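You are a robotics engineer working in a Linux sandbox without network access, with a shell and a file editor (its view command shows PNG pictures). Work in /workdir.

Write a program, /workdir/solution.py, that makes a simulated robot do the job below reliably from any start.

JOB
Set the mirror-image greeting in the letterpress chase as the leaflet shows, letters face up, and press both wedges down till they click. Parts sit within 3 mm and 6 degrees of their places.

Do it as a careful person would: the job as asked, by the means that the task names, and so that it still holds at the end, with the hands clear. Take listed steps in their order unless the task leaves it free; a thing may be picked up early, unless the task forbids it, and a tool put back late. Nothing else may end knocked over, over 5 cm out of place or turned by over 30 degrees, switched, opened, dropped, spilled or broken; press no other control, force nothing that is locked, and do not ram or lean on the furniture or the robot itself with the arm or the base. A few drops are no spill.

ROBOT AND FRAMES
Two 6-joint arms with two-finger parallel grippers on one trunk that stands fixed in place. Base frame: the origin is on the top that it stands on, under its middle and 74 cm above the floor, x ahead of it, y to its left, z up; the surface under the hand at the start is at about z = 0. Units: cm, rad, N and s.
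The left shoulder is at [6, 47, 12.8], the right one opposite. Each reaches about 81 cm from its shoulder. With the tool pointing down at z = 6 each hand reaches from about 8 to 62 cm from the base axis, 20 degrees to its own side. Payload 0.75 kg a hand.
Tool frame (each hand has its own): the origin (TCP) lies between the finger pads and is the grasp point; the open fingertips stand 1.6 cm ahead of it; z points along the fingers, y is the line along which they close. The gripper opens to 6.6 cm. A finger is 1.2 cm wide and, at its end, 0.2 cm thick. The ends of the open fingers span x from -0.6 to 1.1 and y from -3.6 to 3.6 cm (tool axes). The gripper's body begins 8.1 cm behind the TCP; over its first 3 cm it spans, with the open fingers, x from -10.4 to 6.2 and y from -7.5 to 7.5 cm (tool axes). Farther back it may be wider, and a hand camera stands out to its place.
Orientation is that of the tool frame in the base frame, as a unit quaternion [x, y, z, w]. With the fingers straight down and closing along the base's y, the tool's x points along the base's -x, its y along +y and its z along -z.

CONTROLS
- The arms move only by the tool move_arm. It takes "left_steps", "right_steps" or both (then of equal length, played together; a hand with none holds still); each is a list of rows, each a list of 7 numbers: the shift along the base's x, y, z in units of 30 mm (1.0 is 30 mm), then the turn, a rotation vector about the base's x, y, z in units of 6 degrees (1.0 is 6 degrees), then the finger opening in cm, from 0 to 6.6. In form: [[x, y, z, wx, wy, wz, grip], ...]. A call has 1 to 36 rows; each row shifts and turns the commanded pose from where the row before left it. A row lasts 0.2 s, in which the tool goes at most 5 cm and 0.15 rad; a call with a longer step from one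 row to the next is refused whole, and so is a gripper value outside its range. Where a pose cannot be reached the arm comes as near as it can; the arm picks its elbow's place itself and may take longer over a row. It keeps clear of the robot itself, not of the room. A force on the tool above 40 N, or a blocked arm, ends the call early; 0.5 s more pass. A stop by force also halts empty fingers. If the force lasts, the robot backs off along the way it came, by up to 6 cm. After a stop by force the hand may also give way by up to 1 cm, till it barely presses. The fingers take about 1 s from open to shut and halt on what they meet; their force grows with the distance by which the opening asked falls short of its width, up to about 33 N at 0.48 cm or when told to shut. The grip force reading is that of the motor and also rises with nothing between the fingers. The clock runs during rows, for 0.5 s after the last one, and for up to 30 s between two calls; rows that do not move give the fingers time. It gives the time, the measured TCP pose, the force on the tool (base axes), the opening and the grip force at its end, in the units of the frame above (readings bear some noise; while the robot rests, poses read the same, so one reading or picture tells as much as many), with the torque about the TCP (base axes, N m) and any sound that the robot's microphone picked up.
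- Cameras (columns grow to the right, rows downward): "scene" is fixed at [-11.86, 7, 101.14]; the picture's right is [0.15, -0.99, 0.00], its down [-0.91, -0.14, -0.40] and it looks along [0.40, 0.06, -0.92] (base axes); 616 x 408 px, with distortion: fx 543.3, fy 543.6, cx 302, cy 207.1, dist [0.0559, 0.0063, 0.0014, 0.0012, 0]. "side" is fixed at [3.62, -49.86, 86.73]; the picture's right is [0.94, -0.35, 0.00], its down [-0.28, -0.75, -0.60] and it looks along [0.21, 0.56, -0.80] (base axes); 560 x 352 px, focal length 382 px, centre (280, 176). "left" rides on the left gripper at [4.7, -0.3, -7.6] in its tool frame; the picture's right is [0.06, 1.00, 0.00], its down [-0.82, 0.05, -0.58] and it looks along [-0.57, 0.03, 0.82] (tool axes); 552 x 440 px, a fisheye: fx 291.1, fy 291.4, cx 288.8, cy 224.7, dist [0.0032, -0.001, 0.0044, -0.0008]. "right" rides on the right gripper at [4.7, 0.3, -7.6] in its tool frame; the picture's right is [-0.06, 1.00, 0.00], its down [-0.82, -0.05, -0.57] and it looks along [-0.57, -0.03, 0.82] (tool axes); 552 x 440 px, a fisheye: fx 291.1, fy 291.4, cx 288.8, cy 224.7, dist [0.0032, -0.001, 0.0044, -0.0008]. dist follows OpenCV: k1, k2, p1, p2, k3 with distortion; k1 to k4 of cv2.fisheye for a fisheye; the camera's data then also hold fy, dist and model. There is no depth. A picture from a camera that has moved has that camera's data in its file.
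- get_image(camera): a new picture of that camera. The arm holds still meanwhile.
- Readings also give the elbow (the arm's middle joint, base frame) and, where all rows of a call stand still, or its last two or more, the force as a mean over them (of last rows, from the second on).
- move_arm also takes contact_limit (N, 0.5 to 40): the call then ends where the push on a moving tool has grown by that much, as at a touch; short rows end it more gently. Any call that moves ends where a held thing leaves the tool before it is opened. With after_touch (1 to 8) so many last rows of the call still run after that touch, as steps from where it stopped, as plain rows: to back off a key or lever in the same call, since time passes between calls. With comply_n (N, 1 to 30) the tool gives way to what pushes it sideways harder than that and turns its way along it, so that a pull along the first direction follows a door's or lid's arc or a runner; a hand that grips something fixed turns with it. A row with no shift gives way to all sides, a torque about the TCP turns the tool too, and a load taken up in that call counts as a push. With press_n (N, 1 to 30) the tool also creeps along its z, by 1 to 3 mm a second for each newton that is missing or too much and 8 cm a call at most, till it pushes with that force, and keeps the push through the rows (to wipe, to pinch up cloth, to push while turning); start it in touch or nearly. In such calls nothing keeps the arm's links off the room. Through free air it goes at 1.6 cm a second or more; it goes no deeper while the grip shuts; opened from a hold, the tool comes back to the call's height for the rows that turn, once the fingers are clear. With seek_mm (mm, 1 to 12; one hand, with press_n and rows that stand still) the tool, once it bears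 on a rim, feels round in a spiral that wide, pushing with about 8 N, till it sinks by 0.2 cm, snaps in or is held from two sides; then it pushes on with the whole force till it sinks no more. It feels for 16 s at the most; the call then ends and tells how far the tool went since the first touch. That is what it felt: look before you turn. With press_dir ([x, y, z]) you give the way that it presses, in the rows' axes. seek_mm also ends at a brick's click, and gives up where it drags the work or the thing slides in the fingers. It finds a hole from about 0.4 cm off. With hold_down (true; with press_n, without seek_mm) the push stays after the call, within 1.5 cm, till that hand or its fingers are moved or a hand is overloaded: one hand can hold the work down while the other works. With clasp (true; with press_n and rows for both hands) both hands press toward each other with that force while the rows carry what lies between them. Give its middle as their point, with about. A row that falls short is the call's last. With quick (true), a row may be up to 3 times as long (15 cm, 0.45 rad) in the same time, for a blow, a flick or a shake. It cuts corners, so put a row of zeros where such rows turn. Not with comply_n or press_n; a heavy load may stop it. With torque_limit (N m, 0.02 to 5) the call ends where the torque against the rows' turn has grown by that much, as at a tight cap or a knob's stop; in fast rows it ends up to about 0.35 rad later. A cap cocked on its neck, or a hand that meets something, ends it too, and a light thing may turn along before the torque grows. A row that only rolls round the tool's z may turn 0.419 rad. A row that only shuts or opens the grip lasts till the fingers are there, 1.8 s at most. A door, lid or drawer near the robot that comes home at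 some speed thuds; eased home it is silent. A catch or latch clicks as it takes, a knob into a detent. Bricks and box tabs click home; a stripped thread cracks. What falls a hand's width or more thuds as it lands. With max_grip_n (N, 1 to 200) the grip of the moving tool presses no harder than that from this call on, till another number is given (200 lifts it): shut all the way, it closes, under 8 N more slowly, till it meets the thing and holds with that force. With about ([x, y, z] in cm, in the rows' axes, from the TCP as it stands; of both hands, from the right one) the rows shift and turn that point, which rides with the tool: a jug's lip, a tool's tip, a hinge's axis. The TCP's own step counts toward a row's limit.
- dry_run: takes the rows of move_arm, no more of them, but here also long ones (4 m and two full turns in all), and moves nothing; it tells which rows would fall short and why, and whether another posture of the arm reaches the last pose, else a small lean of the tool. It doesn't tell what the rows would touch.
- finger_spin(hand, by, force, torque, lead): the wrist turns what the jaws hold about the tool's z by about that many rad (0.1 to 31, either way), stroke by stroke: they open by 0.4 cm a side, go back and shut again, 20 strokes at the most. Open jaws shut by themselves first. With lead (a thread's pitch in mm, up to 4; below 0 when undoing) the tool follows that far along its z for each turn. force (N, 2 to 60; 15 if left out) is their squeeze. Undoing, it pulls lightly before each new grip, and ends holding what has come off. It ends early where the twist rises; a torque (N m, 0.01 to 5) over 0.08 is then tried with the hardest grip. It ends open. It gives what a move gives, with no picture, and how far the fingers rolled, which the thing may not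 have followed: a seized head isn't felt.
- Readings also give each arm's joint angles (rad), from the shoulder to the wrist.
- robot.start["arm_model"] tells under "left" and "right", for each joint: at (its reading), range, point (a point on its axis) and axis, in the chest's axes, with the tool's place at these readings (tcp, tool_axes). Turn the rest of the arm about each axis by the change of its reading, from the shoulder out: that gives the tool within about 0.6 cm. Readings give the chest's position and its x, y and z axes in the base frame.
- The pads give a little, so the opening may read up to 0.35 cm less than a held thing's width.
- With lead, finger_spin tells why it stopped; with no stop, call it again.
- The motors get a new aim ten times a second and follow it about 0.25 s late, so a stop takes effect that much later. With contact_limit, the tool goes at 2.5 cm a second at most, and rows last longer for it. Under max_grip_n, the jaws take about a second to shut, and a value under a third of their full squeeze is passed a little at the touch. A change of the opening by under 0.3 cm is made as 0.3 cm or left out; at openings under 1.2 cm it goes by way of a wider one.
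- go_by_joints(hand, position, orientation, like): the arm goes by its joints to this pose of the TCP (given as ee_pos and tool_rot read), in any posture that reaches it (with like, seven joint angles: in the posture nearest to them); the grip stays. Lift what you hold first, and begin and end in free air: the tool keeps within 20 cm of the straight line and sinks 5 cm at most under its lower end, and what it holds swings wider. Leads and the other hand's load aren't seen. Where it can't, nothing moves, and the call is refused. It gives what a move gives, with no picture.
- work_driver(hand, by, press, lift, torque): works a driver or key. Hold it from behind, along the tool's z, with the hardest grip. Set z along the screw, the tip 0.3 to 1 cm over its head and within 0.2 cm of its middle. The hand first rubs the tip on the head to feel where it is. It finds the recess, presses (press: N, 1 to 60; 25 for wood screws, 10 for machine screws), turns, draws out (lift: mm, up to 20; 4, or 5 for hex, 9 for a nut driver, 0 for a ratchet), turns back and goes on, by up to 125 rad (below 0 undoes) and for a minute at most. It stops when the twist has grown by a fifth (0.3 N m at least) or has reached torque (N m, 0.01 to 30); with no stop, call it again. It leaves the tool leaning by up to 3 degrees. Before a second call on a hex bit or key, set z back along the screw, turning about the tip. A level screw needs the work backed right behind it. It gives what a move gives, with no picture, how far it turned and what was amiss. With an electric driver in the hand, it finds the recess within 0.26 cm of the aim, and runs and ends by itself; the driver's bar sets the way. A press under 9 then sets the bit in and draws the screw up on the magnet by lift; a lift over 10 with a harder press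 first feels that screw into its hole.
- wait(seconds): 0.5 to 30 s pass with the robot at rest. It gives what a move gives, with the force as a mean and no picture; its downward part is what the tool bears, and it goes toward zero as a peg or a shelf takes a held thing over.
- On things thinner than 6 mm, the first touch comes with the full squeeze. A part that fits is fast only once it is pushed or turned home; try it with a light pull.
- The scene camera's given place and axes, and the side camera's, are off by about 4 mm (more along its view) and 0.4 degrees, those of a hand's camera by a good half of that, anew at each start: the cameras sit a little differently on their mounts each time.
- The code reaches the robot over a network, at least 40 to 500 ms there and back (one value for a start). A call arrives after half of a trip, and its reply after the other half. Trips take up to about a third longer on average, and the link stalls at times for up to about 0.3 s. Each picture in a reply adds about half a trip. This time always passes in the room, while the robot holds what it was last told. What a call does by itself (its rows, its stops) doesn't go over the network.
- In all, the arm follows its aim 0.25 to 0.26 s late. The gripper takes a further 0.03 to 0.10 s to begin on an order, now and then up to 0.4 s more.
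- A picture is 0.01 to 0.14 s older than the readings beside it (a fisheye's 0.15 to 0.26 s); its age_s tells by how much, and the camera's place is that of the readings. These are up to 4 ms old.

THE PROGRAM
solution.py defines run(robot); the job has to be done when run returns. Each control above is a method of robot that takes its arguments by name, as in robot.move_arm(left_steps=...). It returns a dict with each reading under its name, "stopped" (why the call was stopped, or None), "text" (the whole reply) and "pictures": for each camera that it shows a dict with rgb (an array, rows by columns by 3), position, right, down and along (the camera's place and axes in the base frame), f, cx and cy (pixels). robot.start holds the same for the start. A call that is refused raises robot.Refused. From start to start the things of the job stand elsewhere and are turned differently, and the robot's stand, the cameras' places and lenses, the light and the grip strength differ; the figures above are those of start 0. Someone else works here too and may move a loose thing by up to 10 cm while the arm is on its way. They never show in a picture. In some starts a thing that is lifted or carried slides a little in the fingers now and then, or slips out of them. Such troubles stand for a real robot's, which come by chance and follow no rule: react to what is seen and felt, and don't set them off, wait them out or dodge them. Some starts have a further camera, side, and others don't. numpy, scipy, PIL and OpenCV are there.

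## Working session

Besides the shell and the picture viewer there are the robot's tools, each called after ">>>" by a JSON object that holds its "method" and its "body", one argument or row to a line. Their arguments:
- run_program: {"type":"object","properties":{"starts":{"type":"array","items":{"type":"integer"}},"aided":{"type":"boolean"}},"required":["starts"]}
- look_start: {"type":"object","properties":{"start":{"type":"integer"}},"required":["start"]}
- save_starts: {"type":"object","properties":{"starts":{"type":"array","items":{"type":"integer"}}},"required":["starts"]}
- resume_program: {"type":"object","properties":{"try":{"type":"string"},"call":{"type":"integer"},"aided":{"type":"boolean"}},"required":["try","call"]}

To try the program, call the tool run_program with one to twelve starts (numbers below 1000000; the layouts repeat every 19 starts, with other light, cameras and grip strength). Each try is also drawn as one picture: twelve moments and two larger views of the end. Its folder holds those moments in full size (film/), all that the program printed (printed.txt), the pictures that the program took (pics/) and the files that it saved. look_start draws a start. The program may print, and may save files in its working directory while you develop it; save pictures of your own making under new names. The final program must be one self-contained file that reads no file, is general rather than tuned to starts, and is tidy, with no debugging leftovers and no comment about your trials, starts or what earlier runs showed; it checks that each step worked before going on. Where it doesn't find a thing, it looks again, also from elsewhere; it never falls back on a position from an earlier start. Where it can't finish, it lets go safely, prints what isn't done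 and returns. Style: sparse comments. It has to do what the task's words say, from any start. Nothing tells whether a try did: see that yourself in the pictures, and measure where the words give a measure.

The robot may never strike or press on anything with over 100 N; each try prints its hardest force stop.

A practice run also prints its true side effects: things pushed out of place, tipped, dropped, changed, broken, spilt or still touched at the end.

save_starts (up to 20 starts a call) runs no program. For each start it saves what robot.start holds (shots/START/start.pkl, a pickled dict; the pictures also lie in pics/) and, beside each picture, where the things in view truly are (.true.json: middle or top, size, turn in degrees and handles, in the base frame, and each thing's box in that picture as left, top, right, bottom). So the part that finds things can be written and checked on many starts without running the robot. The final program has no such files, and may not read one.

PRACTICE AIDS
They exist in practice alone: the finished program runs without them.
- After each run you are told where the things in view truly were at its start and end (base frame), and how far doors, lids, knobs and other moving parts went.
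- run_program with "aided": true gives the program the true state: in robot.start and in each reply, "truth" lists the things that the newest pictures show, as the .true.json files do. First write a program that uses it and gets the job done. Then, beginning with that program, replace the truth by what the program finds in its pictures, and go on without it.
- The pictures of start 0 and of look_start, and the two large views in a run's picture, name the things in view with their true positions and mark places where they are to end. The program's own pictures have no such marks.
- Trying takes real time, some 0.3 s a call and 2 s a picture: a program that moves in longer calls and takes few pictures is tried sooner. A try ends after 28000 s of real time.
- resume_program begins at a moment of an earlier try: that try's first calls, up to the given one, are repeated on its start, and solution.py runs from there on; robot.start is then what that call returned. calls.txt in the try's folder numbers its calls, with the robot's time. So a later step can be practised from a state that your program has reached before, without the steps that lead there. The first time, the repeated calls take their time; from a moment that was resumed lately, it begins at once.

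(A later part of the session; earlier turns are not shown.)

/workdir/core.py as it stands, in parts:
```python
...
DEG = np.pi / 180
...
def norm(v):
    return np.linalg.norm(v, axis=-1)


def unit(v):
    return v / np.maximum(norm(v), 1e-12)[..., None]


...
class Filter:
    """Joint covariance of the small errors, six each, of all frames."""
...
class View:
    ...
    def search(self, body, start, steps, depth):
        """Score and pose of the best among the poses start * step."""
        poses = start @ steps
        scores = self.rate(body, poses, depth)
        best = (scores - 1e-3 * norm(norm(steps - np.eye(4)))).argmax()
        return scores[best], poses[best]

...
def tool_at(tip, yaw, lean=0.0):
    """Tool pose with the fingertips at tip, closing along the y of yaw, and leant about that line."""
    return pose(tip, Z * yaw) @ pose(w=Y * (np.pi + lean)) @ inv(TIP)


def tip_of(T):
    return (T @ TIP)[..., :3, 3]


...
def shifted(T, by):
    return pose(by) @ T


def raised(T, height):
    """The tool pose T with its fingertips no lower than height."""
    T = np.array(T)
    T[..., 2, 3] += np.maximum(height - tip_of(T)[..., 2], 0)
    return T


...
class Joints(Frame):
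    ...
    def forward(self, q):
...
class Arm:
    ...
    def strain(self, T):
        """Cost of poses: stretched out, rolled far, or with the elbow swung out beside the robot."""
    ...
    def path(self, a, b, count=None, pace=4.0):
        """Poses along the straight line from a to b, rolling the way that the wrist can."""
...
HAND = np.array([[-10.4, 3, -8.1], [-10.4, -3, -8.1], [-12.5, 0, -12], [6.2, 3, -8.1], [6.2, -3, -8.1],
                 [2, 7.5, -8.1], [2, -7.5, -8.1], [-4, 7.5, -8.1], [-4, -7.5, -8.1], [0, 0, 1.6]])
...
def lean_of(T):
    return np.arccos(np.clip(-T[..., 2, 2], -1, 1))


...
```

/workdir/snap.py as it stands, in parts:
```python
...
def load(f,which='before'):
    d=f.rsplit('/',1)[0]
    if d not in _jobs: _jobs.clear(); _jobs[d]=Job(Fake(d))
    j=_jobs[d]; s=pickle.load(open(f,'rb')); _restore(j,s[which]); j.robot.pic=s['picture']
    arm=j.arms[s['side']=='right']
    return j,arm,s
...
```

```bash
cd /workdir && cat snap.py; cat > k1.py <<'E'
import pickle, numpy as np, glob
from core import *
np.set_printoptions(suppress=True, precision=3, linewidth=200)
class R: pass
for d in ['runs/013_start105','runs/013_start103','runs/012_start4']:
    r=R(); r.start=pickle.load(open(d+'/start.pkl','rb'))
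    flt=Filter(); arms={s:Arm(r,flt,s) for s in ('left','right')}
    rec=pickle.load(open(d+'/rec.pkl','rb'))
    for side in arms:
        A=[];B=[]
        for n,s,cmd,q,F,tip,nrows,held,step in rec:
            if s!=side or nrows==0: continue
            T,J=arms[s].joints.forward(q)
            J[:3]+=np.cross(J[3:].T,T[:3,3]).T
            tau=J[:3].T@F[:3]/100+J[3:].T@F[3:]
            A.append(cmd-q);B.append(tau)
        A=np.array(A);B=np.array(B)
        K=[]
        for j in range(6):
            a,b=A[:,j],B[:,j]
            ok=np.abs(a-np.median(a))<0.03
            p=np.polyfit(b[ok],a[ok],1); K.append((1/p[0],np.corrcoef(a[ok],b[ok])[0,1]))
        print(d,side,np.array(K).T)
E
python k1.py
```

```text
import pickle,glob,re,numpy as np
import solution as S
from solution import *
from solution import _state,_restore,_abbr
from devtools import truth_poses,truth_of
import os
S._S['log']=open(os.devnull,'w')
class Fake:
    Refused=Exception
    def __init__(s,d): s.start=pickle.load(open(d+'/start.pkl','rb')); s.pic=None
    def get_image(s,camera): return {'pictures':{camera:s.pic}}
_jobs={}
def load(f,which='before'):
    d=f.rsplit('/',1)[0]
    if d not in _jobs: _jobs.clear(); _jobs[d]=Job(Fake(d))
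    j=_jobs[d]; s=pickle.load(open(f,'rb')); _restore(j,s[which]); j.robot.pic=s['picture']
    arm=j.arms[s['side']=='right']
    return j,arm,s
def viewof(j,arm,s):
    v=View(s['picture']); v.T=arm.camera.world(); arm.fingers.open_to(arm.width, arm.held is None and arm.width>1); return v
runs/013_start105 left [[ -347.192  -301.078  -413.13   -383.051  1830.583 -3906.755]
 [   -0.411    -0.445    -0.607    -0.135     0.162    -0.002]]
runs/013_start105 right [[-227.055 -287.717 -380.795 7192.301 2517.433   43.654]
 [  -0.413   -0.556   -0.756    0.006    0.122    0.238]]
runs/013_start103 left [[-291.289 -295.424 -358.611 -214.989 2924.041  -28.154]
 [  -0.264   -0.55    -0.742   -0.177    0.083   -0.206]]
runs/013_start103 right [[-401.707 -346.378 -427.234 -505.523 4540.127  -25.501]
 [  -0.349   -0.456   -0.708   -0.103    0.07    -0.307]]
runs/012_start4 left [[-419.618 -208.923 -482.219 -122.577 1465.578  -44.345]
 [  -0.175   -0.577   -0.583   -0.374    0.169   -0.176]]
runs/012_start4 right [[-925.362 -231.734 -520.488 -462.1   6743.735  672.341]
 [  -0.168   -0.617   -0.552   -0.114    0.043    0.013]]
```

```bash
cd /workdir && cat > k2.py <<'E'
import pickle, numpy as np, glob
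from core import *
np.set_printoptions(suppress=True, precision=2, linewidth=200)
class R: pass
for d in sorted(glob.glob('runs/01[23]_start*')):
    r=R(); r.start=pickle.load(open(d+'/start.pkl','rb'))
    flt=Filter(); arms={s:Arm(r,flt,s) for s in ('left','right')}
    rec=pickle.load(open(d+'/rec.pkl','rb'))
    prev=None
    for n,s,cmd,q,F,tip,nrows,held,step in rec:
        if step=='press' and nrows==0:
            T,J=arms[s].joints.forward(q)
            J=J[:3]+np.cross(J[3:].T,tip_of(T)).T
            v=J@np.diag(1/np.array([300,300,300,40,40,40]))@J.T@-Z/100
            out=unit((tip-arms[s].shoulder)*[1,1,0])
            print(d[5:],n,s,'reach %.0f'%norm((tip-arms[s].shoulder)[:2]),'lean %.0f'%(lean_of(T)/DEG),'dir',v/-v[2],'k %.1f'%(1/-v[2]),'inward %.2f'%(v@out/v[2]),'slide',(tip-prev)[:2],'out %.2f'%((tip-prev)@out))
        prev=tip
E
python k2.py
```

```text
012_start11 525 right reach 56 lean 16 dir [-0.28 -0.47 -1.  ] k 6.8 inward 0.55 slide [0.29 0.34] out 0.44
012_start11 531 right reach 51 lean 2 dir [-0.29 -0.25 -1.  ] k 9.1 inward 0.38 slide [0.05 0.02] out 0.05
012_start12 441 right reach 54 lean 8 dir [-0.17 -0.45 -1.  ] k 7.6 inward 0.48 slide [ 0.07 -0.04] out -0.01
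012_start12 447 right reach 49 lean 2 dir [-0.27 -0.34 -1.  ] k 9.2 inward 0.43 slide [ 0.03 -0.01] out 0.01
012_start13 492 right reach 53 lean 10 dir [-0.17 -0.47 -1.  ] k 7.6 inward 0.50 slide [0.05 0.1 ] out 0.11
012_start13 499 right reach 48 lean 2 dir [-0.26 -0.39 -1.  ] k 9.5 inward 0.47 slide [0.08 0.04] out 0.07
012_start14 471 right reach 53 lean 5 dir [-0.17 -0.43 -1.  ] k 8.2 inward 0.46 slide [0.07 0.1 ] out 0.12
012_start14 473 right reach 53 lean 6 dir [-0.18 -0.44 -1.  ] k 8.2 inward 0.48 slide [-0.03 -0.08] out -0.08
012_start14 480 right reach 49 lean 3 dir [-0.26 -0.3  -1.  ] k 9.9 inward 0.40 slide [0.1  0.16] out 0.19
012_start15 491 right reach 57 lean 15 dir [-0.2  -0.48 -1.  ] k 6.7 inward 0.52 slide [0.21 0.43] out 0.48
012_start15 498 right reach 51 lean 2 dir [-0.25 -0.3  -1.  ] k 9.1 inward 0.38 slide [0.13 0.25] out 0.28
012_start17 429 right reach 58 lean 18 dir [-0.16 -0.48 -1.  ] k 6.2 inward 0.51 slide [0.08 0.21] out 0.23
012_start17 431 right reach 58 lean 19 dir [-0.17 -0.49 -1.  ] k 6.0 inward 0.52 slide [0.13 0.27] out 0.30
012_start17 438 right reach 52 lean 9 dir [-0.24 -0.45 -1.  ] k 7.8 inward 0.51 slide [0.05 0.02] out 0.04
012_start18 495 right reach 50 lean 5 dir [-0.05 -0.44 -1.  ] k 8.7 inward 0.44 slide [-0.03  0.01] out 0.00
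012_start18 503 right reach 44 lean 5 dir [-0.18 -0.54 -1.  ] k 10.9 inward 0.57 slide [0.12 0.35] out 0.37
012_start20 429 left reach 41 lean 2 dir [-0.1   0.57 -1.  ] k 13.2 inward 0.58 slide [ 0.1  -0.41] out 0.42
012_start20 446 left reach 36 lean 1 dir [-0.28  0.58 -1.  ] k 16.2 inward 0.64 slide [ 0.04 -0.03] out 0.04
012_start21 581 right reach 47 lean 4 dir [-0.18 -0.43 -1.  ] k 9.9 inward 0.47 slide [ 0.   -0.05] out -0.04
012_start21 588 right reach 58 lean 17 dir [-0.28 -0.42 -1.  ] k 6.1 inward 0.50 slide [0.12 0.29] out 0.31
012_start21 590 right reach 59 lean 19 dir [-0.28 -0.43 -1.  ] k 5.8 inward 0.51 slide [0.37 0.51] out 0.63
012_start4 446 right reach 57 lean 19 dir [-0.16 -0.49 -1.  ] k 6.5 inward 0.51 slide [0.22 0.28] out 0.34
012_start4 448 right reach 58 lean 21 dir [-0.17 -0.49 -1.  ] k 6.3 inward 0.52 slide [0.24 0.54] out 0.59
012_start4 455 right reach 53 lean 11 dir [-0.2  -0.44 -1.  ] k 8.0 inward 0.48 slide [0.26 0.36] out 0.44
012_start6 471 left reach 36 lean 2 dir [-0.07  0.67 -1.  ] k 14.4 inward 0.67 slide [ 0.03 -0.06] out 0.06
012_start7 529 left reach 45 lean 3 dir [-0.18  0.46 -1.  ] k 10.9 inward 0.49 slide [ 0.06 -0.09] out 0.10
013_start101 503 left reach 35 lean 3 dir [-0.28  0.69 -1.  ] k 16.2 inward 0.74 slide [ 0.02 -0.06] out 0.06
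013_start101 509 left reach 37 lean 2 dir [-0.06  0.66 -1.  ] k 14.4 inward 0.66 slide [-0.    0.03] out -0.03
013_start102 546 left reach 44 lean 3 dir [-0.28  0.39 -1.  ] k 11.2 inward 0.48 slide [-0.01  0.03] out -0.02
013_start102 552 left reach 45 lean 2 dir [-0.17  0.43 -1.  ] k 11.1 inward 0.47 slide [-0.02 -0.04] out 0.03
013_start103 469 right reach 57 lean 17 dir [-0.12 -0.52 -1.  ] k 6.5 inward 0.53 slide [0.12 0.3 ] out 0.32
013_start103 471 right reach 57 lean 19 dir [-0.13 -0.52 -1.  ] k 6.3 inward 0.54 slide [0.07 0.45] out 0.45
013_start103 477 right reach 48 lean 2 dir [-0.09 -0.43 -1.  ] k 9.6 inward 0.43 slide [0.03 0.03] out 0.04
013_start105 482 left reach 58 lean 16 dir [-0.29  0.42 -1.  ] k 6.5 inward 0.51 slide [ 0.25 -0.76] out 0.78
013_start105 484 left reach 59 lean 18 dir [-0.29  0.43 -1.  ] k 6.2 inward 0.52 slide [ 0.35 -0.66] out 0.74
013_start105 493 left reach 57 lean 15 dir [-0.3   0.43 -1.  ] k 6.5 inward 0.53 slide [ 0.15 -0.37] out 0.40
013_start105 495 left reach 58 lean 17 dir [-0.3   0.45 -1.  ] k 6.2 inward 0.54 slide [ 0.29 -0.68] out 0.74
013_start106 559 right reach 55 lean 15 dir [-0.27 -0.47 -1.  ] k 7.0 inward 0.54 slide [0.13 0.21] out 0.25
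013_start106 566 right reach 51 lean 1 dir [-0.3  -0.27 -1.  ] k 9.0 inward 0.40 slide [0.21 0.06] out 0.19
013_start106 568 right reach 51 lean 1 dir [-0.3  -0.28 -1.  ] k 9.0 inward 0.41 slide [-0.06 -0.03] out -0.06
013_start107 486 right reach 54 lean 9 dir [-0.17 -0.45 -1.  ] k 7.6 inward 0.48 slide [0.02 0.12] out 0.11
013_start107 493 right reach 50 lean 2 dir [-0.26 -0.34 -1.  ] k 9.0 inward 0.43 slide [0.15 0.21] out 0.26
013_start108 480 right reach 53 lean 10 dir [-0.17 -0.47 -1.  ] k 7.5 inward 0.50 slide [0.13 0.24] out 0.27
013_start108 486 right reach 48 lean 2 dir [-0.25 -0.37 -1.  ] k 9.5 inward 0.45 slide [0.01 0.02] out 0.02
013_start109 474 right reach 53 lean 6 dir [-0.17 -0.43 -1.  ] k 8.1 inward 0.47 slide [0.08 0.07] out 0.10
013_start109 476 right reach 53 lean 6 dir [-0.18 -0.44 -1.  ] k 8.1 inward 0.48 slide [-0.01 -0.06] out -0.06
013_start109 482 right reach 48 lean 4 dir [-0.26 -0.3  -1.  ] k 10.1 inward 0.39 slide [0.04 0.01] out 0.03
013_start110 473 right reach 57 lean 15 dir [-0.21 -0.48 -1.  ] k 6.7 inward 0.52 slide [0.06 0.1 ] out 0.11
013_start110 480 right reach 51 lean 2 dir [-0.25 -0.3  -1.  ] k 9.0 inward 0.38 slide [0.11 0.03] out 0.09
013_start111 465 left reach 46 lean 2 dir [-0.28  0.36 -1.  ] k 10.7 inward 0.45 slide [ 0.04 -0.02] out 0.04
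013_start111 472 left reach 50 lean 2 dir [-0.18  0.36 -1.  ] k 9.3 inward 0.41 slide [ 0.07 -0.1 ] out 0.12
013_start111 474 left reach 50 lean 2 dir [-0.19  0.38 -1.  ] k 9.3 inward 0.42 slide [-0.01  0.04] out -0.04
013_start112 459 right reach 58 lean 18 dir [-0.16 -0.48 -1.  ] k 6.1 inward 0.51 slide [0.1 0.2] out 0.23
013_start112 466 right reach 53 lean 10 dir [-0.25 -0.46 -1.  ] k 7.8 inward 0.52 slide [0.11 0.16] out 0.19
```

```bash
cd /workdir && cp solution.py tmp/dev_solution_013.py && cat > solution.py <<'E'
import numpy as np
def run(robot):
    def show(tag, r):
        print(tag, r['time_s'], r['left_ee_pos'], r['left_contact_force'], r['stopped'], [x for x in r['text'].split('\n') if 'heard' in x or 'press' in x])
    show('start', robot.start)
    z = [[0.0] * 7]
    d = np.array([-0.29, 0.42, -1.0]); d /= np.linalg.norm(d)
    for force, rows in ((10, 10), (16, 10), (16, 20), (22, 20), (26, 20), (30, 20)):
        r = robot.move_arm(left_steps=z * rows, press_n=force, press_dir=list(map(float, d)))
        show('%d N %d rows' % (force, rows), r)
        if 'snap' in r['text']: break
    print(r['text'])
E
```

```text
(no output)
```

>>> {"method": "resume_program", "body": {
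  "try": "013_start105",
  "call": 480,
  "aided": true
}}

```text
start 105: the program ran to its end; ended at 700 s after 4 calls; force stops 0; side effects: forme short is still touched; picture: runs/014_start105/film.png
truly, at the start (base frame, cm): letterpress chase middle [37.8, 4.4, 1.0], turned -121.0 degrees; type letter k block middle [23.7, 27.9, 1.2], turned 172.0 degrees; type letter n block middle [26.4, 35.2, 1.2], turned -103.0 degrees; type letter a block middle [31.3, 21.2, 1.2], turned -36.0 degrees; type letter h block middle [42.2, 31.6, 1.2], turned -70.0 degrees; type letter t block middle [12.2, 8.3, 1.2], turned -41.0 degrees; heart ornament middle [34.6, 34.3, 1.2], turned 53.0 degrees; type letter u block middle [46.8, 20.5, 1.2], turned 73.0 degrees; type letter o block middle [41.7, 38.4, 1.2], turned 36.0 degrees; type letter y block middle [37.8, 23.1, 1.2], turned 116.0 degrees; flower ornament middle [19.6, 3.0, 1.2], turned -14.0 degrees; long spacing bar middle [25.1, -25.3, 0.8], turned 7.0 degrees; long spacing bar middle [46.5, -15.9, 0.8], turned -87.0 degrees; short spacing bar middle [19.4, -8.6, 0.8], turned -122.0 degrees; long locking wedge middle [35.0, -14.4, 1.1], turned 27.0 degrees; short locking wedge middle [17.4, -18.0, 1.1], turned 97.0 degrees
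truly, at the end (base frame, cm): letterpress chase middle [37.8, 4.4, 1.0], turned -121.0 degrees; type letter k block middle [45.1, 7.9, 2.0], turned -121.0 degrees; type letter n block middle [43.7, 5.7, 2.0], turned -121.0 degrees; type letter a block middle [42.5, 3.7, 2.0], turned -121.0 degrees; type letter h block middle [41.2, 1.5, 2.0], turned -121.0 degrees; type letter t block middle [40.0, -0.5, 2.0], turned -121.0 degrees; heart ornament middle [41.2, 10.3, 2.0], turned -121.0 degrees; type letter u block middle [39.9, 8.2, 2.0], turned -121.0 degrees; type letter o block middle [38.7, 6.4, 2.0], turned 59.0 degrees; type letter y block middle [37.6, 4.5, 2.0], turned -121.0 degrees; flower ornament middle [36.3, 2.3, 2.0], turned 59.0 degrees; long spacing bar middle [36.7, 7.5, 1.6], turned 59.0 degrees; long spacing bar middle [40.7, 5.1, 1.6], turned -121.0 degrees; short spacing bar middle [36.4, -0.4, 1.6], turned -31.0 degrees; long locking wedge middle [34.9, 8.6, 1.9], turned 58.0 degrees; short locking wedge middle [35.2, -2.2, 1.9], turned -121.0 degrees
start 684.7 [35.39, -1.26, 4.81] [-2.7, 5.1, -2.3] None []
10 N 10 rows 687.4 [35.31, -1.08, 4.47] [7.7, -12.2, 13.1] None []
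16 N 10 rows 690.0 [35.3, -0.98, 4.45] [8.1, -14.1, 18.4] None []
16 N 20 rows 694.7 [35.3, -0.95, 4.45] [5.5, -7.3, 19.0] None []
22 N 20 rows 699.4 [35.35, -0.9, 4.34] [10.9, -16.8, 27.6] None ['heard: snap']
time_s: 699.4
left_ee_pos: [35.35, -0.9, 4.34]
left_tool_rot: [0.247, 0.954, -0.081, 0.152]
left_contact_force: [10.9, -16.8, 27.6]
left_mean force: [9.5, -15.43, 25.98]
left_ft_torque: [0.19, 0.08, 0.02]
left_grip_width: 0.0
left_gripper_force: 24.0
left_joint angles: [1.058, 0.599, 0.0, 1.349, -0.138, 0.869, 0.623]
left_elbow: [16.69, 28.0, 34.19]
right_ee_pos: [23.33, -32.91, 27.2]
right_tool_rot: [-0.181, 0.983, 0.014, 0.021]
right_contact_force: [0.8, 0.9, -0.3]
right_mean force: [1.16, 0.95, -0.38]
right_ft_torque: [0.07, -0.05, 0.04]
right_grip_width: 6.6
right_gripper_force: 0.2
right_joint angles: [0.679, -0.469, 0.0, 1.876, 0.003, 1.684, 0.314]
right_elbow: [-0.39, -52.21, 42.32]
left joints allow a turn about the tool's z of: [3.665, -2.443]
chest position: [-0.01, -0.0, 12.8]
chest axes: [[1.0, 0.0, 0.0003], [0.0, 1.0, 0.0], [-0.0003, 0.0, 1.0]]
heard: snap
```

View /workdir/runs/013_start104/film.png

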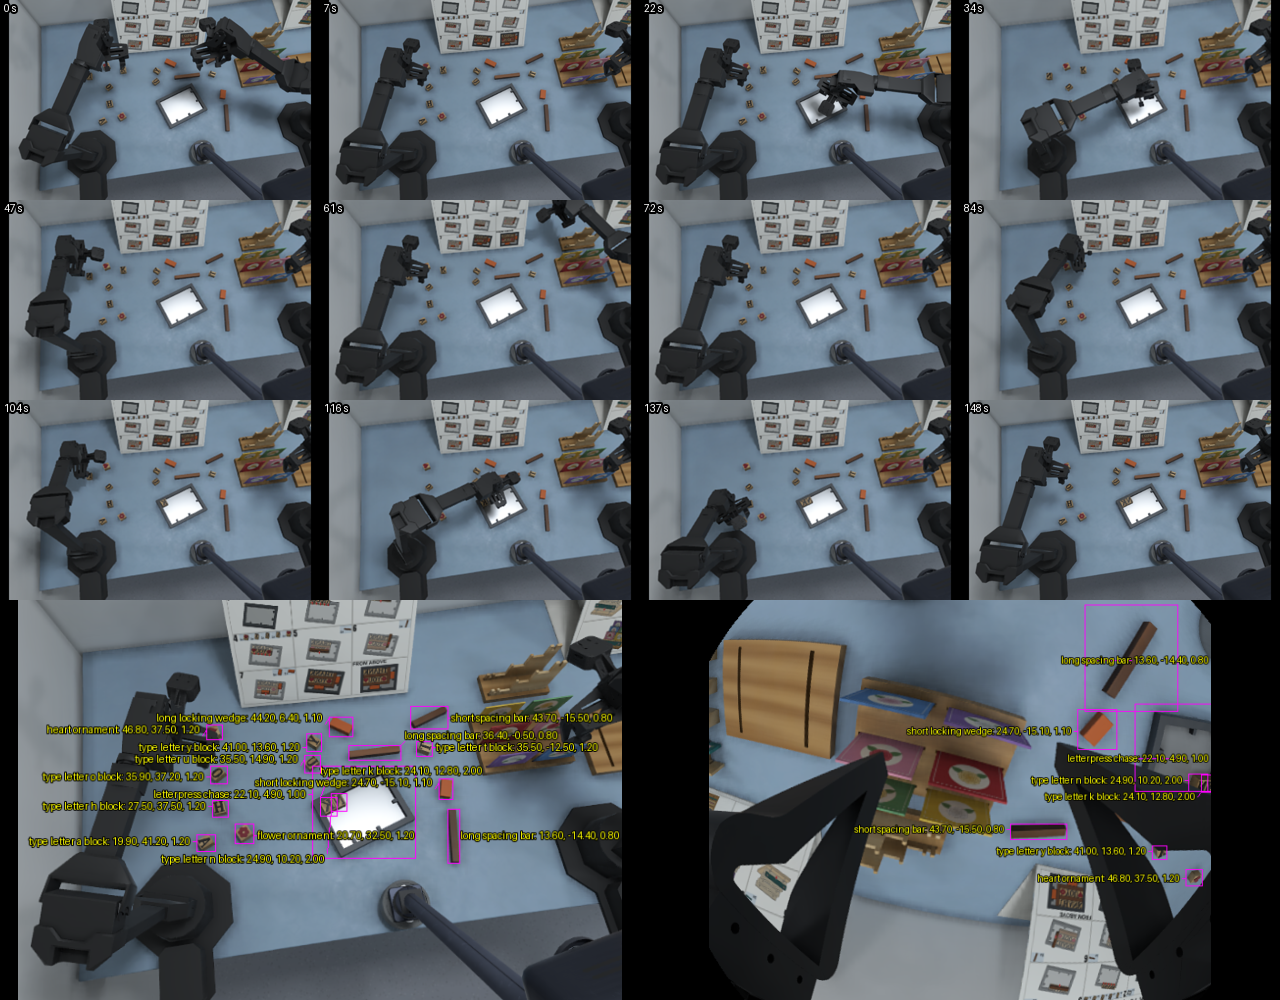

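```bash
cd /workdir && grep -h "robot's body\|other arm\|itself" runs/01[0-3]_start*/log.txt | sed 's/.*says: //' | sed 's/row [0-9, ]*//g; s/[0-9.]* cm/X cm/; s/[0-9.]* rad/Y rad/; s/\[.*\]//' | sort | uniq -c | sort -rn | head -20; grep -c "robot's body" runs/01[0-3]_start*/log.txt | grep -v ":0"; grep -h "out of reach" runs/01[0-3]_start*/log.txt | cut -c1-250
```

```text
     14 left hand would fall short: (: the arm would meet the robot's body; short by X cm and Y rad; another posture of the arm reaches the last pose)
     13 left hand would fall short: (: the arm would meet the robot's body; short by X cm and Y rad; no clear posture reaches the last pose from here; it does with the tool turned by  rad about the base axes)
      9 left hand out of reach, approached as far as the arm can: (: the arm would meet the robot's body; short by X cm and Y rad)
      8 left hand would fall short: (: the arm would meet the robot's body; short by X cm and Y rad; no clear posture reaches the last pose from here)
      5 right hand out of reach, approached as far as the arm can: (: the arm would meet the robot's body; short by X cm and Y rad)
      1 stopped (right hand): the arm was blocked (hand on the robot's body); the commanded pose is now the measured one
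runs/010_start2/log.txt:3
runs/010_start3/log.txt:6
runs/010_start7/log.txt:5
runs/010_start9/log.txt:3
runs/011_start18/log.txt:2
runs/012_start18/log.txt:3
runs/012_start21/log.txt:1
runs/012_start7/log.txt:3
runs/013_start102/log.txt:4
runs/013_start104/log.txt:20
   #707 move_arm says: right hand out of reach, approached as far as the arm can: row 2 (row 2: joint 5 at its end (1 is at the shoulder); short by 0.5 cm and 0.052 rad)
   #709 move_arm says: right hand out of reach, approached as far as the arm can: row 3 (row 3: joint 5 at its end (1 is at the shoulder); short by 1.4 cm and 0.0 rad)
   #718 move_arm says: right hand out of reach, approached as far as the arm can: row 2 (row 2: the arm would meet the robot's body; short by 1.1 cm and 0.0 rad)
   #722 move_arm says: right hand out of reach, approached as far as the arm can: row 2 (row 2: the arm would meet the robot's body; short by 1.3 cm and 0.0 rad)
   #556 move_arm says: left hand out of reach, approached as far as the arm can: row 11 (row 11: the arm would meet the robot's body; short by 2.3 cm and 0.087 rad)
   #637 move_arm says: right hand out of reach, approached as far as the arm can: row 11 (row 11: the arm would meet the robot's body; short by 2.7 cm and 0.0 rad)
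   #673 move_arm says: left hand out of reach, approached as far as the arm can: row 8 (row 8: the arm would meet the robot's body; short by 0.4 cm and 0.0 rad)
   #676 move_arm says: left hand out of reach, approached as far as the arm can: row 2 (row 2: the arm would meet the robot's body; short by 2.4 cm and 0.087 rad)
   #733 move_arm says: right hand out of reach, approached as far as the arm can: row 14 (row 14: the arm would meet the robot's body; short by 1.7 cm and 0.07 rad)
   #769 move_arm says: right hand out of reach, approached as far as the arm can: row 14 (row 14: the arm would meet the robot's body; short by 2.0 cm and 0.105 rad)
   #51 move_arm says: left hand out of reach, approached as far as the arm can: row 27 (row 27: the arm would meet the robot's body; short by 0.3 cm and 0.035 rad)
   #50 move_arm says: left hand out of reach, approached as far as the arm can: row 21 (row 21: the arm would meet the robot's body; short by 1.4 cm and 0.105 rad)
   #323 move_arm says: left hand out of reach, approached as far as the arm can: row 3 (row 3: the arm would meet the robot's body; short by 0.8 cm and 0.0 rad)
   #307 move_arm says: left hand out of reach, approached as far as the arm can: row 3 (row 3: the arm would meet the robot's body; short by 0.9 cm and 0.0 rad)
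   #309 move_arm says: left hand out of reach, approached as far as the arm can: row 1 (row 1: the arm would meet the robot's body; short by 0.5 cm and 0.017 rad)
   #83 move_arm says: left hand out of reach, approached as far as the arm can: row 4 (row 4: the arm would meet the robot's body; short by 0.4 cm and 0.0 rad)
```

```bash
cd /workdir && cat core.py > solution.py && cat >> solution.py <<'E'

import pickle
def run(robot):
    flt = Filter()
    arms = [Arm(robot, flt, s) for s in ("left", "right")]
    rng = np.random.default_rng(int(abs(robot.start["left_ee_pos"][0] * 1000 + robot.start["right_ee_pos"][1] * 77)))
    out = []
    robot.move_arm(right_steps=[[0, -1, 0.5, 0, 0, 0, 6.6]] * 9)
    while len(out) < 500:
        arm = arms[0]
        if rng.random() < 0.5:
            r, a = rng.uniform(11, 25), rng.uniform(-90, 10) * DEG
            p = arm.shoulder[:2] + r * np.array([np.cos(a), np.sin(a)]); kind = 'base'
        else:
            r, a = rng.uniform(6, 19), rng.uniform(-40, 90) * DEG
            p = r * np.array([np.cos(a), np.sin(a)]); kind = 'post'
        yaw, lean = rng.uniform(-np.pi, np.pi), rng.uniform(-28, 28) * DEG
        end = tool_at((*p, 1.0), yaw, lean)
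        if arm.strain(end) > 200: continue
        arm.grip = float(rng.choice([3, 5, 6.6]))
        mid = tool_at((30, 20, 14), yaw, lean)
        top = raised(end, 14)
        rows = arm.rows(arm.path(arm.command, mid, 3)) + arm.rows(arm.path(mid, top, 6)) + arm.rows(arm.path(top, end, 26))
        try: t = robot.dry_run(left_steps=rows)["text"]
        except robot.Refused as e: t = 'refused ' + str(e)
        out.append((kind, end, arm.grip, t))
    pickle.dump((out, arms[0].shoulder), open('dry.pkl', 'wb'))
    print(len(out), out[-1][-1][:300])
E
```

```text
(no output)
```

>>> {"method": "run_program", "body": {
  "starts": [1,2,3,4],
  "aided": true
}}

```text
start 1: the program ran to its end; ended at 43 s after 501 calls; force stops 0; side effects: none; picture: runs/015_start1/film.png
truly, at the start (base frame, cm): letterpress chase middle [15.8, 12.8, 1.0], turned 10.0 degrees; type letter k block middle [22.9, 25.7, 1.2], turned 165.0 degrees; type letter n block middle [43.4, 32.8, 1.2], turned 170.0 degrees; type letter a block middle [29.0, 34.1, 1.2], turned -9.0 degrees; type letter h block middle [48.8, 36.0, 1.2], turned -106.0 degrees; type letter t block middle [28.6, 24.8, 1.2], turned 72.0 degrees; heart ornament middle [36.7, 16.2, 1.2], turned -77.0 degrees; type letter u block middle [12.7, 25.2, 1.2], turned 121.0 degrees; type letter o block middle [35.2, 42.4, 1.2], turned -154.0 degrees; type letter y block middle [23.7, 33.7, 1.2], turned 70.0 degrees; flower ornament middle [39.3, 7.6, 1.2], turned 95.0 degrees; long spacing bar middle [30.9, -6.6, 0.8], turned -35.0 degrees; long spacing bar middle [30.7, 15.7, 0.8], turned -107.0 degrees; short spacing bar middle [47.0, -18.2, 0.8], turned -135.0 degrees; long locking wedge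 middle [31.6, 3.8, 1.1], turned -71.0 degrees; short locking wedge middle [21.1, -11.7, 1.1], turned 11.0 degrees
truly, at the end (base frame, cm): letterpress chase middle [15.8, 12.8, 1.0], turned 10.0 degrees; type letter k block middle [22.9, 25.7, 1.2], turned 165.0 degrees; type letter n block middle [43.4, 32.8, 1.2], turned 170.0 degrees; type letter a block middle [29.0, 34.1, 1.2], turned -9.0 degrees; type letter h block middle [48.8, 36.0, 1.2], turned -106.0 degrees; type letter t block middle [28.6, 24.8, 1.2], turned 72.0 degrees; heart ornament middle [36.7, 16.2, 1.2], turned -77.0 degrees; type letter u block middle [12.7, 25.2, 1.2], turned 121.0 degrees; type letter o block middle [35.2, 42.4, 1.2], turned -154.0 degrees; type letter y block middle [23.7, 33.7, 1.2], turned 70.0 degrees; flower ornament middle [39.3, 7.6, 1.2], turned 95.0 degrees; long spacing bar middle [30.9, -6.6, 0.8], turned -35.0 degrees; long spacing bar middle [30.7, 15.7, 0.8], turned -107.0 degrees; short spacing bar middle [47.0, -18.2, 0.8], turned -135.0 degrees; long locking wedge middle [31.6, 3.8, 1.1], turned -71.0 degrees; short locking wedge middle [21.1, -11.7, 1.1], turned 11.0 degrees
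500 left hand would fall short: row 17, 18, 19, 20, 21, 22, 23, 24, 25, 26, 27, 28, 29, 30, 31, 32, 33, 34, 35 (row 17: the arm would meet the robot's body; short by 0.8 cm and 0.0 rad; no clear posture reaches the last pose from here)

start 2: the program ran to its end; ended at 120 s after 501 calls; force stops 0; side effects: none; picture: runs/015_start2/film.png
truly, at the start (base frame, cm): letterpress chase middle [29.1, -0.7, 1.0], turned 29.0 degrees; type letter k block middle [41.8, 20.7, 1.2], turned -123.0 degrees; type letter n block middle [34.4, 19.3, 1.2], turned -169.0 degrees; type letter a block middle [22.3, 14.9, 1.2], turned 72.0 degrees; type letter h block middle [41.2, 13.9, 1.2], turned 74.0 degrees; type letter t block middle [29.3, 15.2, 1.2], turned 58.0 degrees; heart ornament middle [23.0, 28.7, 1.2], turned 153.0 degrees; type letter u block middle [11.6, 30.1, 1.2], turned 90.0 degrees; type letter o block middle [34.7, 34.0, 1.2], turned 88.0 degrees; type letter y block middle [45.0, -1.9, 1.2], turned 144.0 degrees; flower ornament middle [41.1, 31.4, 1.2], turned 77.0 degrees; long spacing bar middle [29.6, -31.4, 0.8], turned -7.0 degrees; long spacing bar middle [44.7, -16.5, 0.8], turned 88.0 degrees; short spacing bar middle [60.0, -25.6, 0.8], turned 28.0 degrees; long locking wedge middle [33.5, -18.4, 1.1], turned -93.0 degrees; short locking wedge middle [22.6, -23.4, 1.1], turned 105.0 degrees
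truly, at the end (base frame, cm): letterpress chase middle [29.1, -0.7, 1.0], turned 29.0 degrees; type letter k block middle [41.8, 20.7, 1.2], turned -123.0 degrees; type letter n block middle [34.4, 19.3, 1.2], turned -169.0 degrees; type letter a block middle [22.3, 14.9, 1.2], turned 72.0 degrees; type letter h block middle [41.2, 13.9, 1.2], turned 74.0 degrees; type letter t block middle [29.3, 15.2, 1.2], turned 58.0 degrees; heart ornament middle [23.0, 28.7, 1.2], turned 153.0 degrees; type letter u block middle [11.6, 30.1, 1.2], turned 90.0 degrees; type letter o block middle [34.7, 34.0, 1.2], turned 88.0 degrees; type letter y block middle [45.0, -1.9, 1.2], turned 144.0 degrees; flower ornament middle [41.1, 31.4, 1.2], turned 77.0 degrees; long spacing bar middle [29.6, -31.4, 0.8], turned -7.0 degrees; long spacing bar middle [44.7, -16.5, 0.8], turned 88.0 degrees; short spacing bar middle [60.0, -25.6, 0.8], turned 28.0 degrees; long locking wedge middle [33.5, -18.4, 1.1], turned -93.0 degrees; short locking wedge middle [22.6, -23.4, 1.1], turned 105.0 degrees
500 every row is in reach

start 3: the program ran to its end; ended at 52 s after 501 calls; force stops 0; side effects: none; picture: runs/015_start3/film.png
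truly, at the start (base frame, cm): letterpress chase middle [28.6, 5.8, 1.0], turned -155.0 degrees; type letter k block middle [47.3, 36.0, 1.2], turned 117.0 degrees; type letter n block middle [46.6, -3.9, 1.2], turned -120.0 degrees; type letter a block middle [13.2, 14.9, 1.2], turned -14.0 degrees; type letter h block middle [45.9, 30.6, 1.2], turned 105.0 degrees; type letter t block middle [19.7, 34.8, 1.2], turned -150.0 degrees; heart ornament middle [26.0, 29.6, 1.2], turned -158.0 degrees; type letter u block middle [34.2, 20.4, 1.2], turned 110.0 degrees; type letter o block middle [19.2, -13.9, 1.2], turned 3.0 degrees; type letter y block middle [41.6, 22.7, 1.2], turned 141.0 degrees; flower ornament middle [17.5, 21.3, 1.2], turned 76.0 degrees; long spacing bar middle [33.4, -22.7, 0.8], turned -4.0 degrees; long spacing bar middle [51.1, -31.0, 0.8], turned -2.0 degrees; short spacing bar middle [42.3, -12.1, 0.8], turned 176.0 degrees; long locking wedge middle [15.4, -23.3, 1.1], turned 104.0 degrees; short locking wedge middle [27.3, -30.1, 1.1], turned 158.0 degrees
truly, at the end (base frame, cm): letterpress chase middle [28.6, 5.8, 1.0], turned -155.0 degrees; type letter k block middle [47.3, 36.0, 1.2], turned 117.0 degrees; type letter n block middle [46.6, -3.9, 1.2], turned -120.0 degrees; type letter a block middle [13.2, 14.9, 1.2], turned -14.0 degrees; type letter h block middle [45.9, 30.6, 1.2], turned 105.0 degrees; type letter t block middle [19.7, 34.8, 1.2], turned -150.0 degrees; heart ornament middle [26.0, 29.6, 1.2], turned -158.0 degrees; type letter u block middle [34.2, 20.4, 1.2], turned 110.0 degrees; type letter o block middle [19.2, -13.9, 1.2], turned 3.0 degrees; type letter y block middle [41.6, 22.7, 1.2], turned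 141.0 degrees; flower ornament middle [17.5, 21.3, 1.2], turned 76.0 degrees; long spacing bar middle [33.4, -22.7, 0.8], turned -4.0 degrees; long spacing bar middle [51.1, -31.0, 0.8], turned -2.0 degrees; short spacing bar middle [42.3, -12.1, 0.8], turned 176.0 degrees; long locking wedge middle [15.4, -23.3, 1.1], turned 104.0 degrees; short locking wedge middle [27.3, -30.1, 1.1], turned 158.0 degrees
500 left hand would fall short: row 22, 23, 24, 25, 26, 27, 28, 29, 30, 31, 32, 33, 34, 35 (row 22: the arm would meet the robot's body; short by 0.7 cm and 0.0 rad; no clear posture reaches the last pose from here)

start 4: the program ran to its end; ended at 36 s after 501 calls; force stops 0; side effects: none; picture: runs/015_start4/film.png
truly, at the start (base frame, cm): letterpress chase middle [33.3, 3.1, 1.0], turned -85.0 degrees; type letter k block middle [13.2, 12.1, 1.2], turned -20.0 degrees; type letter n block middle [31.4, 35.7, 1.2], turned 61.0 degrees; type letter a block middle [47.6, -3.6, 1.2], turned -95.0 degrees; type letter h block middle [56.2, 33.2, 1.2], turned -122.0 degrees; type letter t block middle [49.5, 28.3, 1.2], turned 138.0 degrees; heart ornament middle [20.5, -5.2, 1.2], turned -40.0 degrees; type letter u block middle [27.1, 22.8, 1.2], turned 97.0 degrees; type letter o block middle [21.9, -17.1, 1.2], turned -86.0 degrees; type letter y block middle [43.9, 17.5, 1.2], turned -122.0 degrees; flower ornament middle [44.1, 26.5, 1.2], turned -42.0 degrees; long spacing bar middle [42.2, -32.2, 0.8], turned 179.0 degrees; long spacing bar middle [42.4, -22.6, 0.8], turned 170.0 degrees; short spacing bar middle [45.0, -14.7, 0.8], turned -63.0 degrees; long locking wedge middle [31.6, -26.1, 1.1], turned -133.0 degrees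; short locking wedge middle [25.2, -11.7, 1.1], turned -118.0 degrees
truly, at the end (base frame, cm): letterpress chase middle [33.3, 3.1, 1.0], turned -85.0 degrees; type letter k block middle [13.2, 12.1, 1.2], turned -20.0 degrees; type letter n block middle [31.4, 35.7, 1.2], turned 61.0 degrees; type letter a block middle [47.6, -3.6, 1.2], turned -95.0 degrees; type letter h block middle [56.2, 33.2, 1.2], turned -122.0 degrees; type letter t block middle [49.5, 28.3, 1.2], turned 138.0 degrees; heart ornament middle [20.5, -5.2, 1.2], turned -40.0 degrees; type letter u block middle [27.1, 22.8, 1.2], turned 97.0 degrees; type letter o block middle [21.9, -17.1, 1.2], turned -86.0 degrees; type letter y block middle [43.9, 17.5, 1.2], turned -122.0 degrees; flower ornament middle [44.1, 26.5, 1.2], turned -42.0 degrees; long spacing bar middle [42.2, -32.2, 0.8], turned 179.0 degrees; long spacing bar middle [42.4, -22.6, 0.8], turned 170.0 degrees; short spacing bar middle [45.0, -14.7, 0.8], turned -63.0 degrees; long locking wedge middle [31.6, -26.1, 1.1], turned -133.0 degrees; short locking wedge middle [25.2, -11.7, 1.1], turned -118.0 degrees
500 every row is in reach
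```

```bash
cd /workdir && cat > k3.py <<'E'
import pickle, re, numpy as np
from core import *
from scipy.optimize import minimize
np.set_printoptions(suppress=True, precision=2, linewidth=200)
D={'base':[], 'post':[]}
import collections
why=collections.Counter()
for s in (1,2,3,4):
    out,sh=pickle.load(open(f'runs/015_start{s}/dry.pkl','rb'))
    for kind,end,grip,t in out:
        if t.startswith('refused'): why['refused']+=1; continue
        m=re.search(r'short: row ([\d, ]+)\(row \d+: ([^;]*)',t)
        rows=[int(x) for x in m.group(1).split(',')] if m else []
        why[m.group(2) if m else 'ok']+=1
        if m and 'body' not in m.group(2): continue
        # labels at heights 1..6.5 only
        for r in range(24,36):
            z=14-13*(r-9)/26
            if rows and rows[0]<=9 and r not in rows: pass
            D[kind].append((shifted(end,Z*(z-1)), r in rows, grip, bool(rows) and rows[0]<=9))
print(why, sh)
def pts(T): return HAND @ np.swapaxes(T[..., :3, :3], -1, -2) + T[..., None, :3, 3]
for kind in D:
    T=np.array([d[0] for d in D[kind]]); y=np.array([d[1] for d in D[kind]]); P=pts(T)
    c=sh[:2] if kind=='base' else np.zeros(2)
    def intr(p,P=P):
        d=norm(P[...,:2]-c-p[2:4])
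        return np.minimum(p[0]-d,p[1]-P[...,2]).max(-1)
    best=None
    for x0 in ([10,12,0,0],[8,20,0,0],[5,40,0,0],[12,8,0,0]):
        f=lambda p: np.mean(np.logaddexp(0,-(2*y-1)*intr(p)/1.0))
        r=minimize(f,x0,method='Nelder-Mead')
        if best is None or r.fun<best.fun: best=r
    i=intr(best.x)
    print(kind,len(y),y.mean(),best.x,best.fun)
    for lo in range(-6,6): 
        m=(i>=lo)&(i<lo+1); print('  %d: %d %.2f'%(lo,m.sum(),y[m].mean() if m.any() else 0),end='')
    print()
pickle.dump(D,open('tmp/D.pkl','wb'))
E
python k3.py
```

```text
Counter({'ok': 1366, "the arm would meet the robot's body": 594, 'the arm is stretched': 14, 'joint 6 at its end (1 is at the shoulder)': 14, 'joint 5 at its end (1 is at the shoulder)': 12}) [ 6.   47.01 12.83]
base 11100 0.257027027027027 [ 7.47 17.82  1.08 -0.19] 0.21529408552468374
  -6: 792 0.00  -5: 984 0.00  -4: 852 0.00  -3: 723 0.02  -2: 879 0.16  -1: 1096 0.43  0: 801 0.71  1: 590 0.81  2: 622 0.95  3: 410 0.90  4: 198 0.95  5: 24 0.83
post 12420 0.2072463768115942 [ 4.58 16.44 -3.93 -1.7 ] 0.1984389674909865
  -6: 987 0.00  -5: 1049 0.02  -4: 965 0.01  -3: 857 0.06  -2: 1089 0.17  -1: 1044 0.35  0: 893 0.64  1: 809 0.89  2: 500 0.97  3: 161 1.00  4: 20 1.00  5: 0 0.00
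```

```bash
cd /workdir && cat > k4.py <<'E'
import pickle, numpy as np
from core import *
from scipy.optimize import minimize
np.set_printoptions(suppress=True, precision=2, linewidth=200)
D=pickle.load(open('tmp/D.pkl','rb'))
for kind in D:
    d=[x for x in D[kind] if tip_of(x[0])[2]<3.1]
    T=np.array([x[0] for x in d]); y=np.array([x[1] for x in d])
    c=np.array([6,47.]) if kind=='base' else np.zeros(2)
    for name,H in (('HAND',HAND),('+cam',np.r_[HAND,[[8,0,-10]]])):
        P=H @ np.swapaxes(T[..., :3, :3], -1, -2) + T[..., None, :3, 3]
        dist=norm(P[...,:2]-c); k=dist.argmin(-1); dist=dist.min(-1)
        print(kind,name,' '.join('%d:%.2f'%(lo,y[(dist>=lo)&(dist<lo+1)].mean()) for lo in range(0,15) if ((dist>=lo)&(dist<lo+1)).any()))
    lim=9 if kind=='base' else 3
    for i in range(len(H)):
        m=k==i
        if m.sum()>30: print('    ',H[i],' '.join('%d:%.2f'%(lo,y[m&(dist>=lo)&(dist<lo+1)].mean()) for lo in range(0,15) if (m&(dist>=lo)&(dist<lo+1)).sum()>4))
E
python k4.py
```

```text
base HAND 1:1.00 2:1.00 3:0.98 4:0.94 5:0.98 6:0.90 7:0.90 8:0.62 9:0.44 10:0.10 11:0.00 12:0.00 13:0.00 14:0.00
base +cam 1:1.00 2:1.00 3:0.98 4:0.94 5:0.98 6:0.83 7:0.87 8:0.61 9:0.45 10:0.06 11:0.00 12:0.00 13:0.00 14:0.00
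     [-10.4   3.   -8.1] 2:1.00 4:0.91 5:1.00 6:0.24 7:0.50 8:0.00 9:0.00 10:0.00 11:0.00 12:0.00 13:0.00 14:0.00
     [-10.4  -3.   -8.1] 1:1.00 2:1.00 3:0.93 4:0.72 5:0.75 6:0.67 7:0.65 8:0.14 9:0.35 10:0.00 11:0.00 12:0.00 13:0.00 14:0.00
     [-12.5   0.  -12. ] 5:1.00 7:0.20 8:0.28 9:0.00 10:0.00 11:0.00 12:0.00
     [ 6.2  3.  -8.1] 5:1.00 6:1.00 7:1.00 8:0.86 9:0.67 10:0.60 11:0.00 12:0.00 13:0.00 14:0.00
     [ 6.2 -3.  -8.1] 4:1.00 5:1.00 6:1.00 7:1.00 8:1.00 9:0.68 10:0.00 11:0.00 12:0.00 13:0.00 14:0.00
     [ 2.   7.5 -8.1] 3:1.00 4:1.00 5:1.00 6:1.00 7:1.00 8:0.91 9:0.46 10:0.05 11:0.00 12:0.00 13:0.00 14:0.00
     [ 2.  -7.5 -8.1] 3:1.00 4:1.00 5:1.00 6:1.00 7:1.00 8:0.95 9:0.68 10:0.16 11:0.00 12:0.00 13:0.00 14:0.00
     [-4.   7.5 -8.1] 3:1.00 4:1.00 5:1.00 6:1.00 7:1.00 8:0.76 9:0.37 10:0.00 11:0.00 12:0.00 13:0.00 14:0.00
     [-4.  -7.5 -8.1] 2:1.00 3:1.00 4:1.00 5:1.00 6:1.00 7:1.00 8:0.45 9:0.60 10:0.00 11:0.00 12:0.00 13:0.00 14:0.00
     [  8.   0. -10.] 4:1.00 5:1.00 6:0.50 7:0.25 8:0.25 9:0.29 10:0.00 11:0.00 12:0.00 13:0.00 14:0.00
post HAND 0:0.76 1:0.65 2:0.69 3:0.39 4:0.11 5:0.12 6:0.03 7:0.00 8:0.00 9:0.00 10:0.00 11:0.00 12:0.00 13:0.00 14:0.00
post +cam 0:0.73 1:0.63 2:0.64 3:0.37 4:0.11 5:0.12 6:0.03 7:0.00 8:0.00 9:0.00 10:0.00 11:0.00 12:0.00 13:0.00 14:0.00
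     [-10.4   3.   -8.1] 0:0.57 1:0.82 2:0.54 3:0.56 4:0.31 5:0.20 6:0.00 7:0.00 8:0.00 9:0.00 10:0.00 11:0.00
     [-10.4  -3.   -8.1] 0:0.40 1:0.40 2:0.47 3:0.43 4:0.21 5:0.29 6:0.25 7:0.00 8:0.00 9:0.00 10:0.00 11:0.00
     [-12.5   0.  -12. ] 0:0.25 1:0.26 2:0.57 3:0.00 4:0.00 5:0.00 6:0.00 7:0.00 8:0.00 9:0.00 10:0.00 12:0.00
     [ 6.2  3.  -8.1] 0:0.60 1:0.45 2:0.86 3:0.40 4:0.00 5:0.12 6:0.00 7:0.00 8:0.00 9:0.00 10:0.00 11:0.00 12:0.00 13:0.00
     [ 6.2 -3.  -8.1] 0:1.00 1:0.62 2:0.76 3:0.16 4:0.00 5:0.10 6:0.00 7:0.00 8:0.00 9:0.00 10:0.00 11:0.00 12:0.00 13:0.00 14:0.00
     [ 2.   7.5 -8.1] 0:1.00 1:1.00 2:0.68 3:0.57 4:0.00 5:0.00 6:0.00 7:0.00 8:0.00 9:0.00 10:0.00 11:0.00 12:0.00 13:0.00
     [ 2.  -7.5 -8.1] 0:1.00 1:1.00 2:0.81 3:0.35 4:0.11 5:0.00 6:0.00 7:0.00 8:0.00 9:0.00 10:0.00 11:0.00 12:0.00 13:0.00
     [-4.   7.5 -8.1] 0:0.95 1:0.65 2:0.64 3:0.50 4:0.34 5:0.25 6:0.00 7:0.00 8:0.00 9:0.00 10:0.00 11:0.00
     [-4.  -7.5 -8.1] 0:0.80 1:0.64 2:0.76 3:0.30 4:0.00 5:0.06 6:0.00 7:0.00 8:0.00 9:0.00 10:0.00 11:0.00 12:0.00
     [  8.   0. -10.] 0:0.33 1:0.45 2:0.05 3:0.00 4:0.00 5:0.00 6:0.00 7:0.00 8:0.00 9:0.00 10:0.00 11:0.00 12:0.00 13:0.00 14:0.00
```

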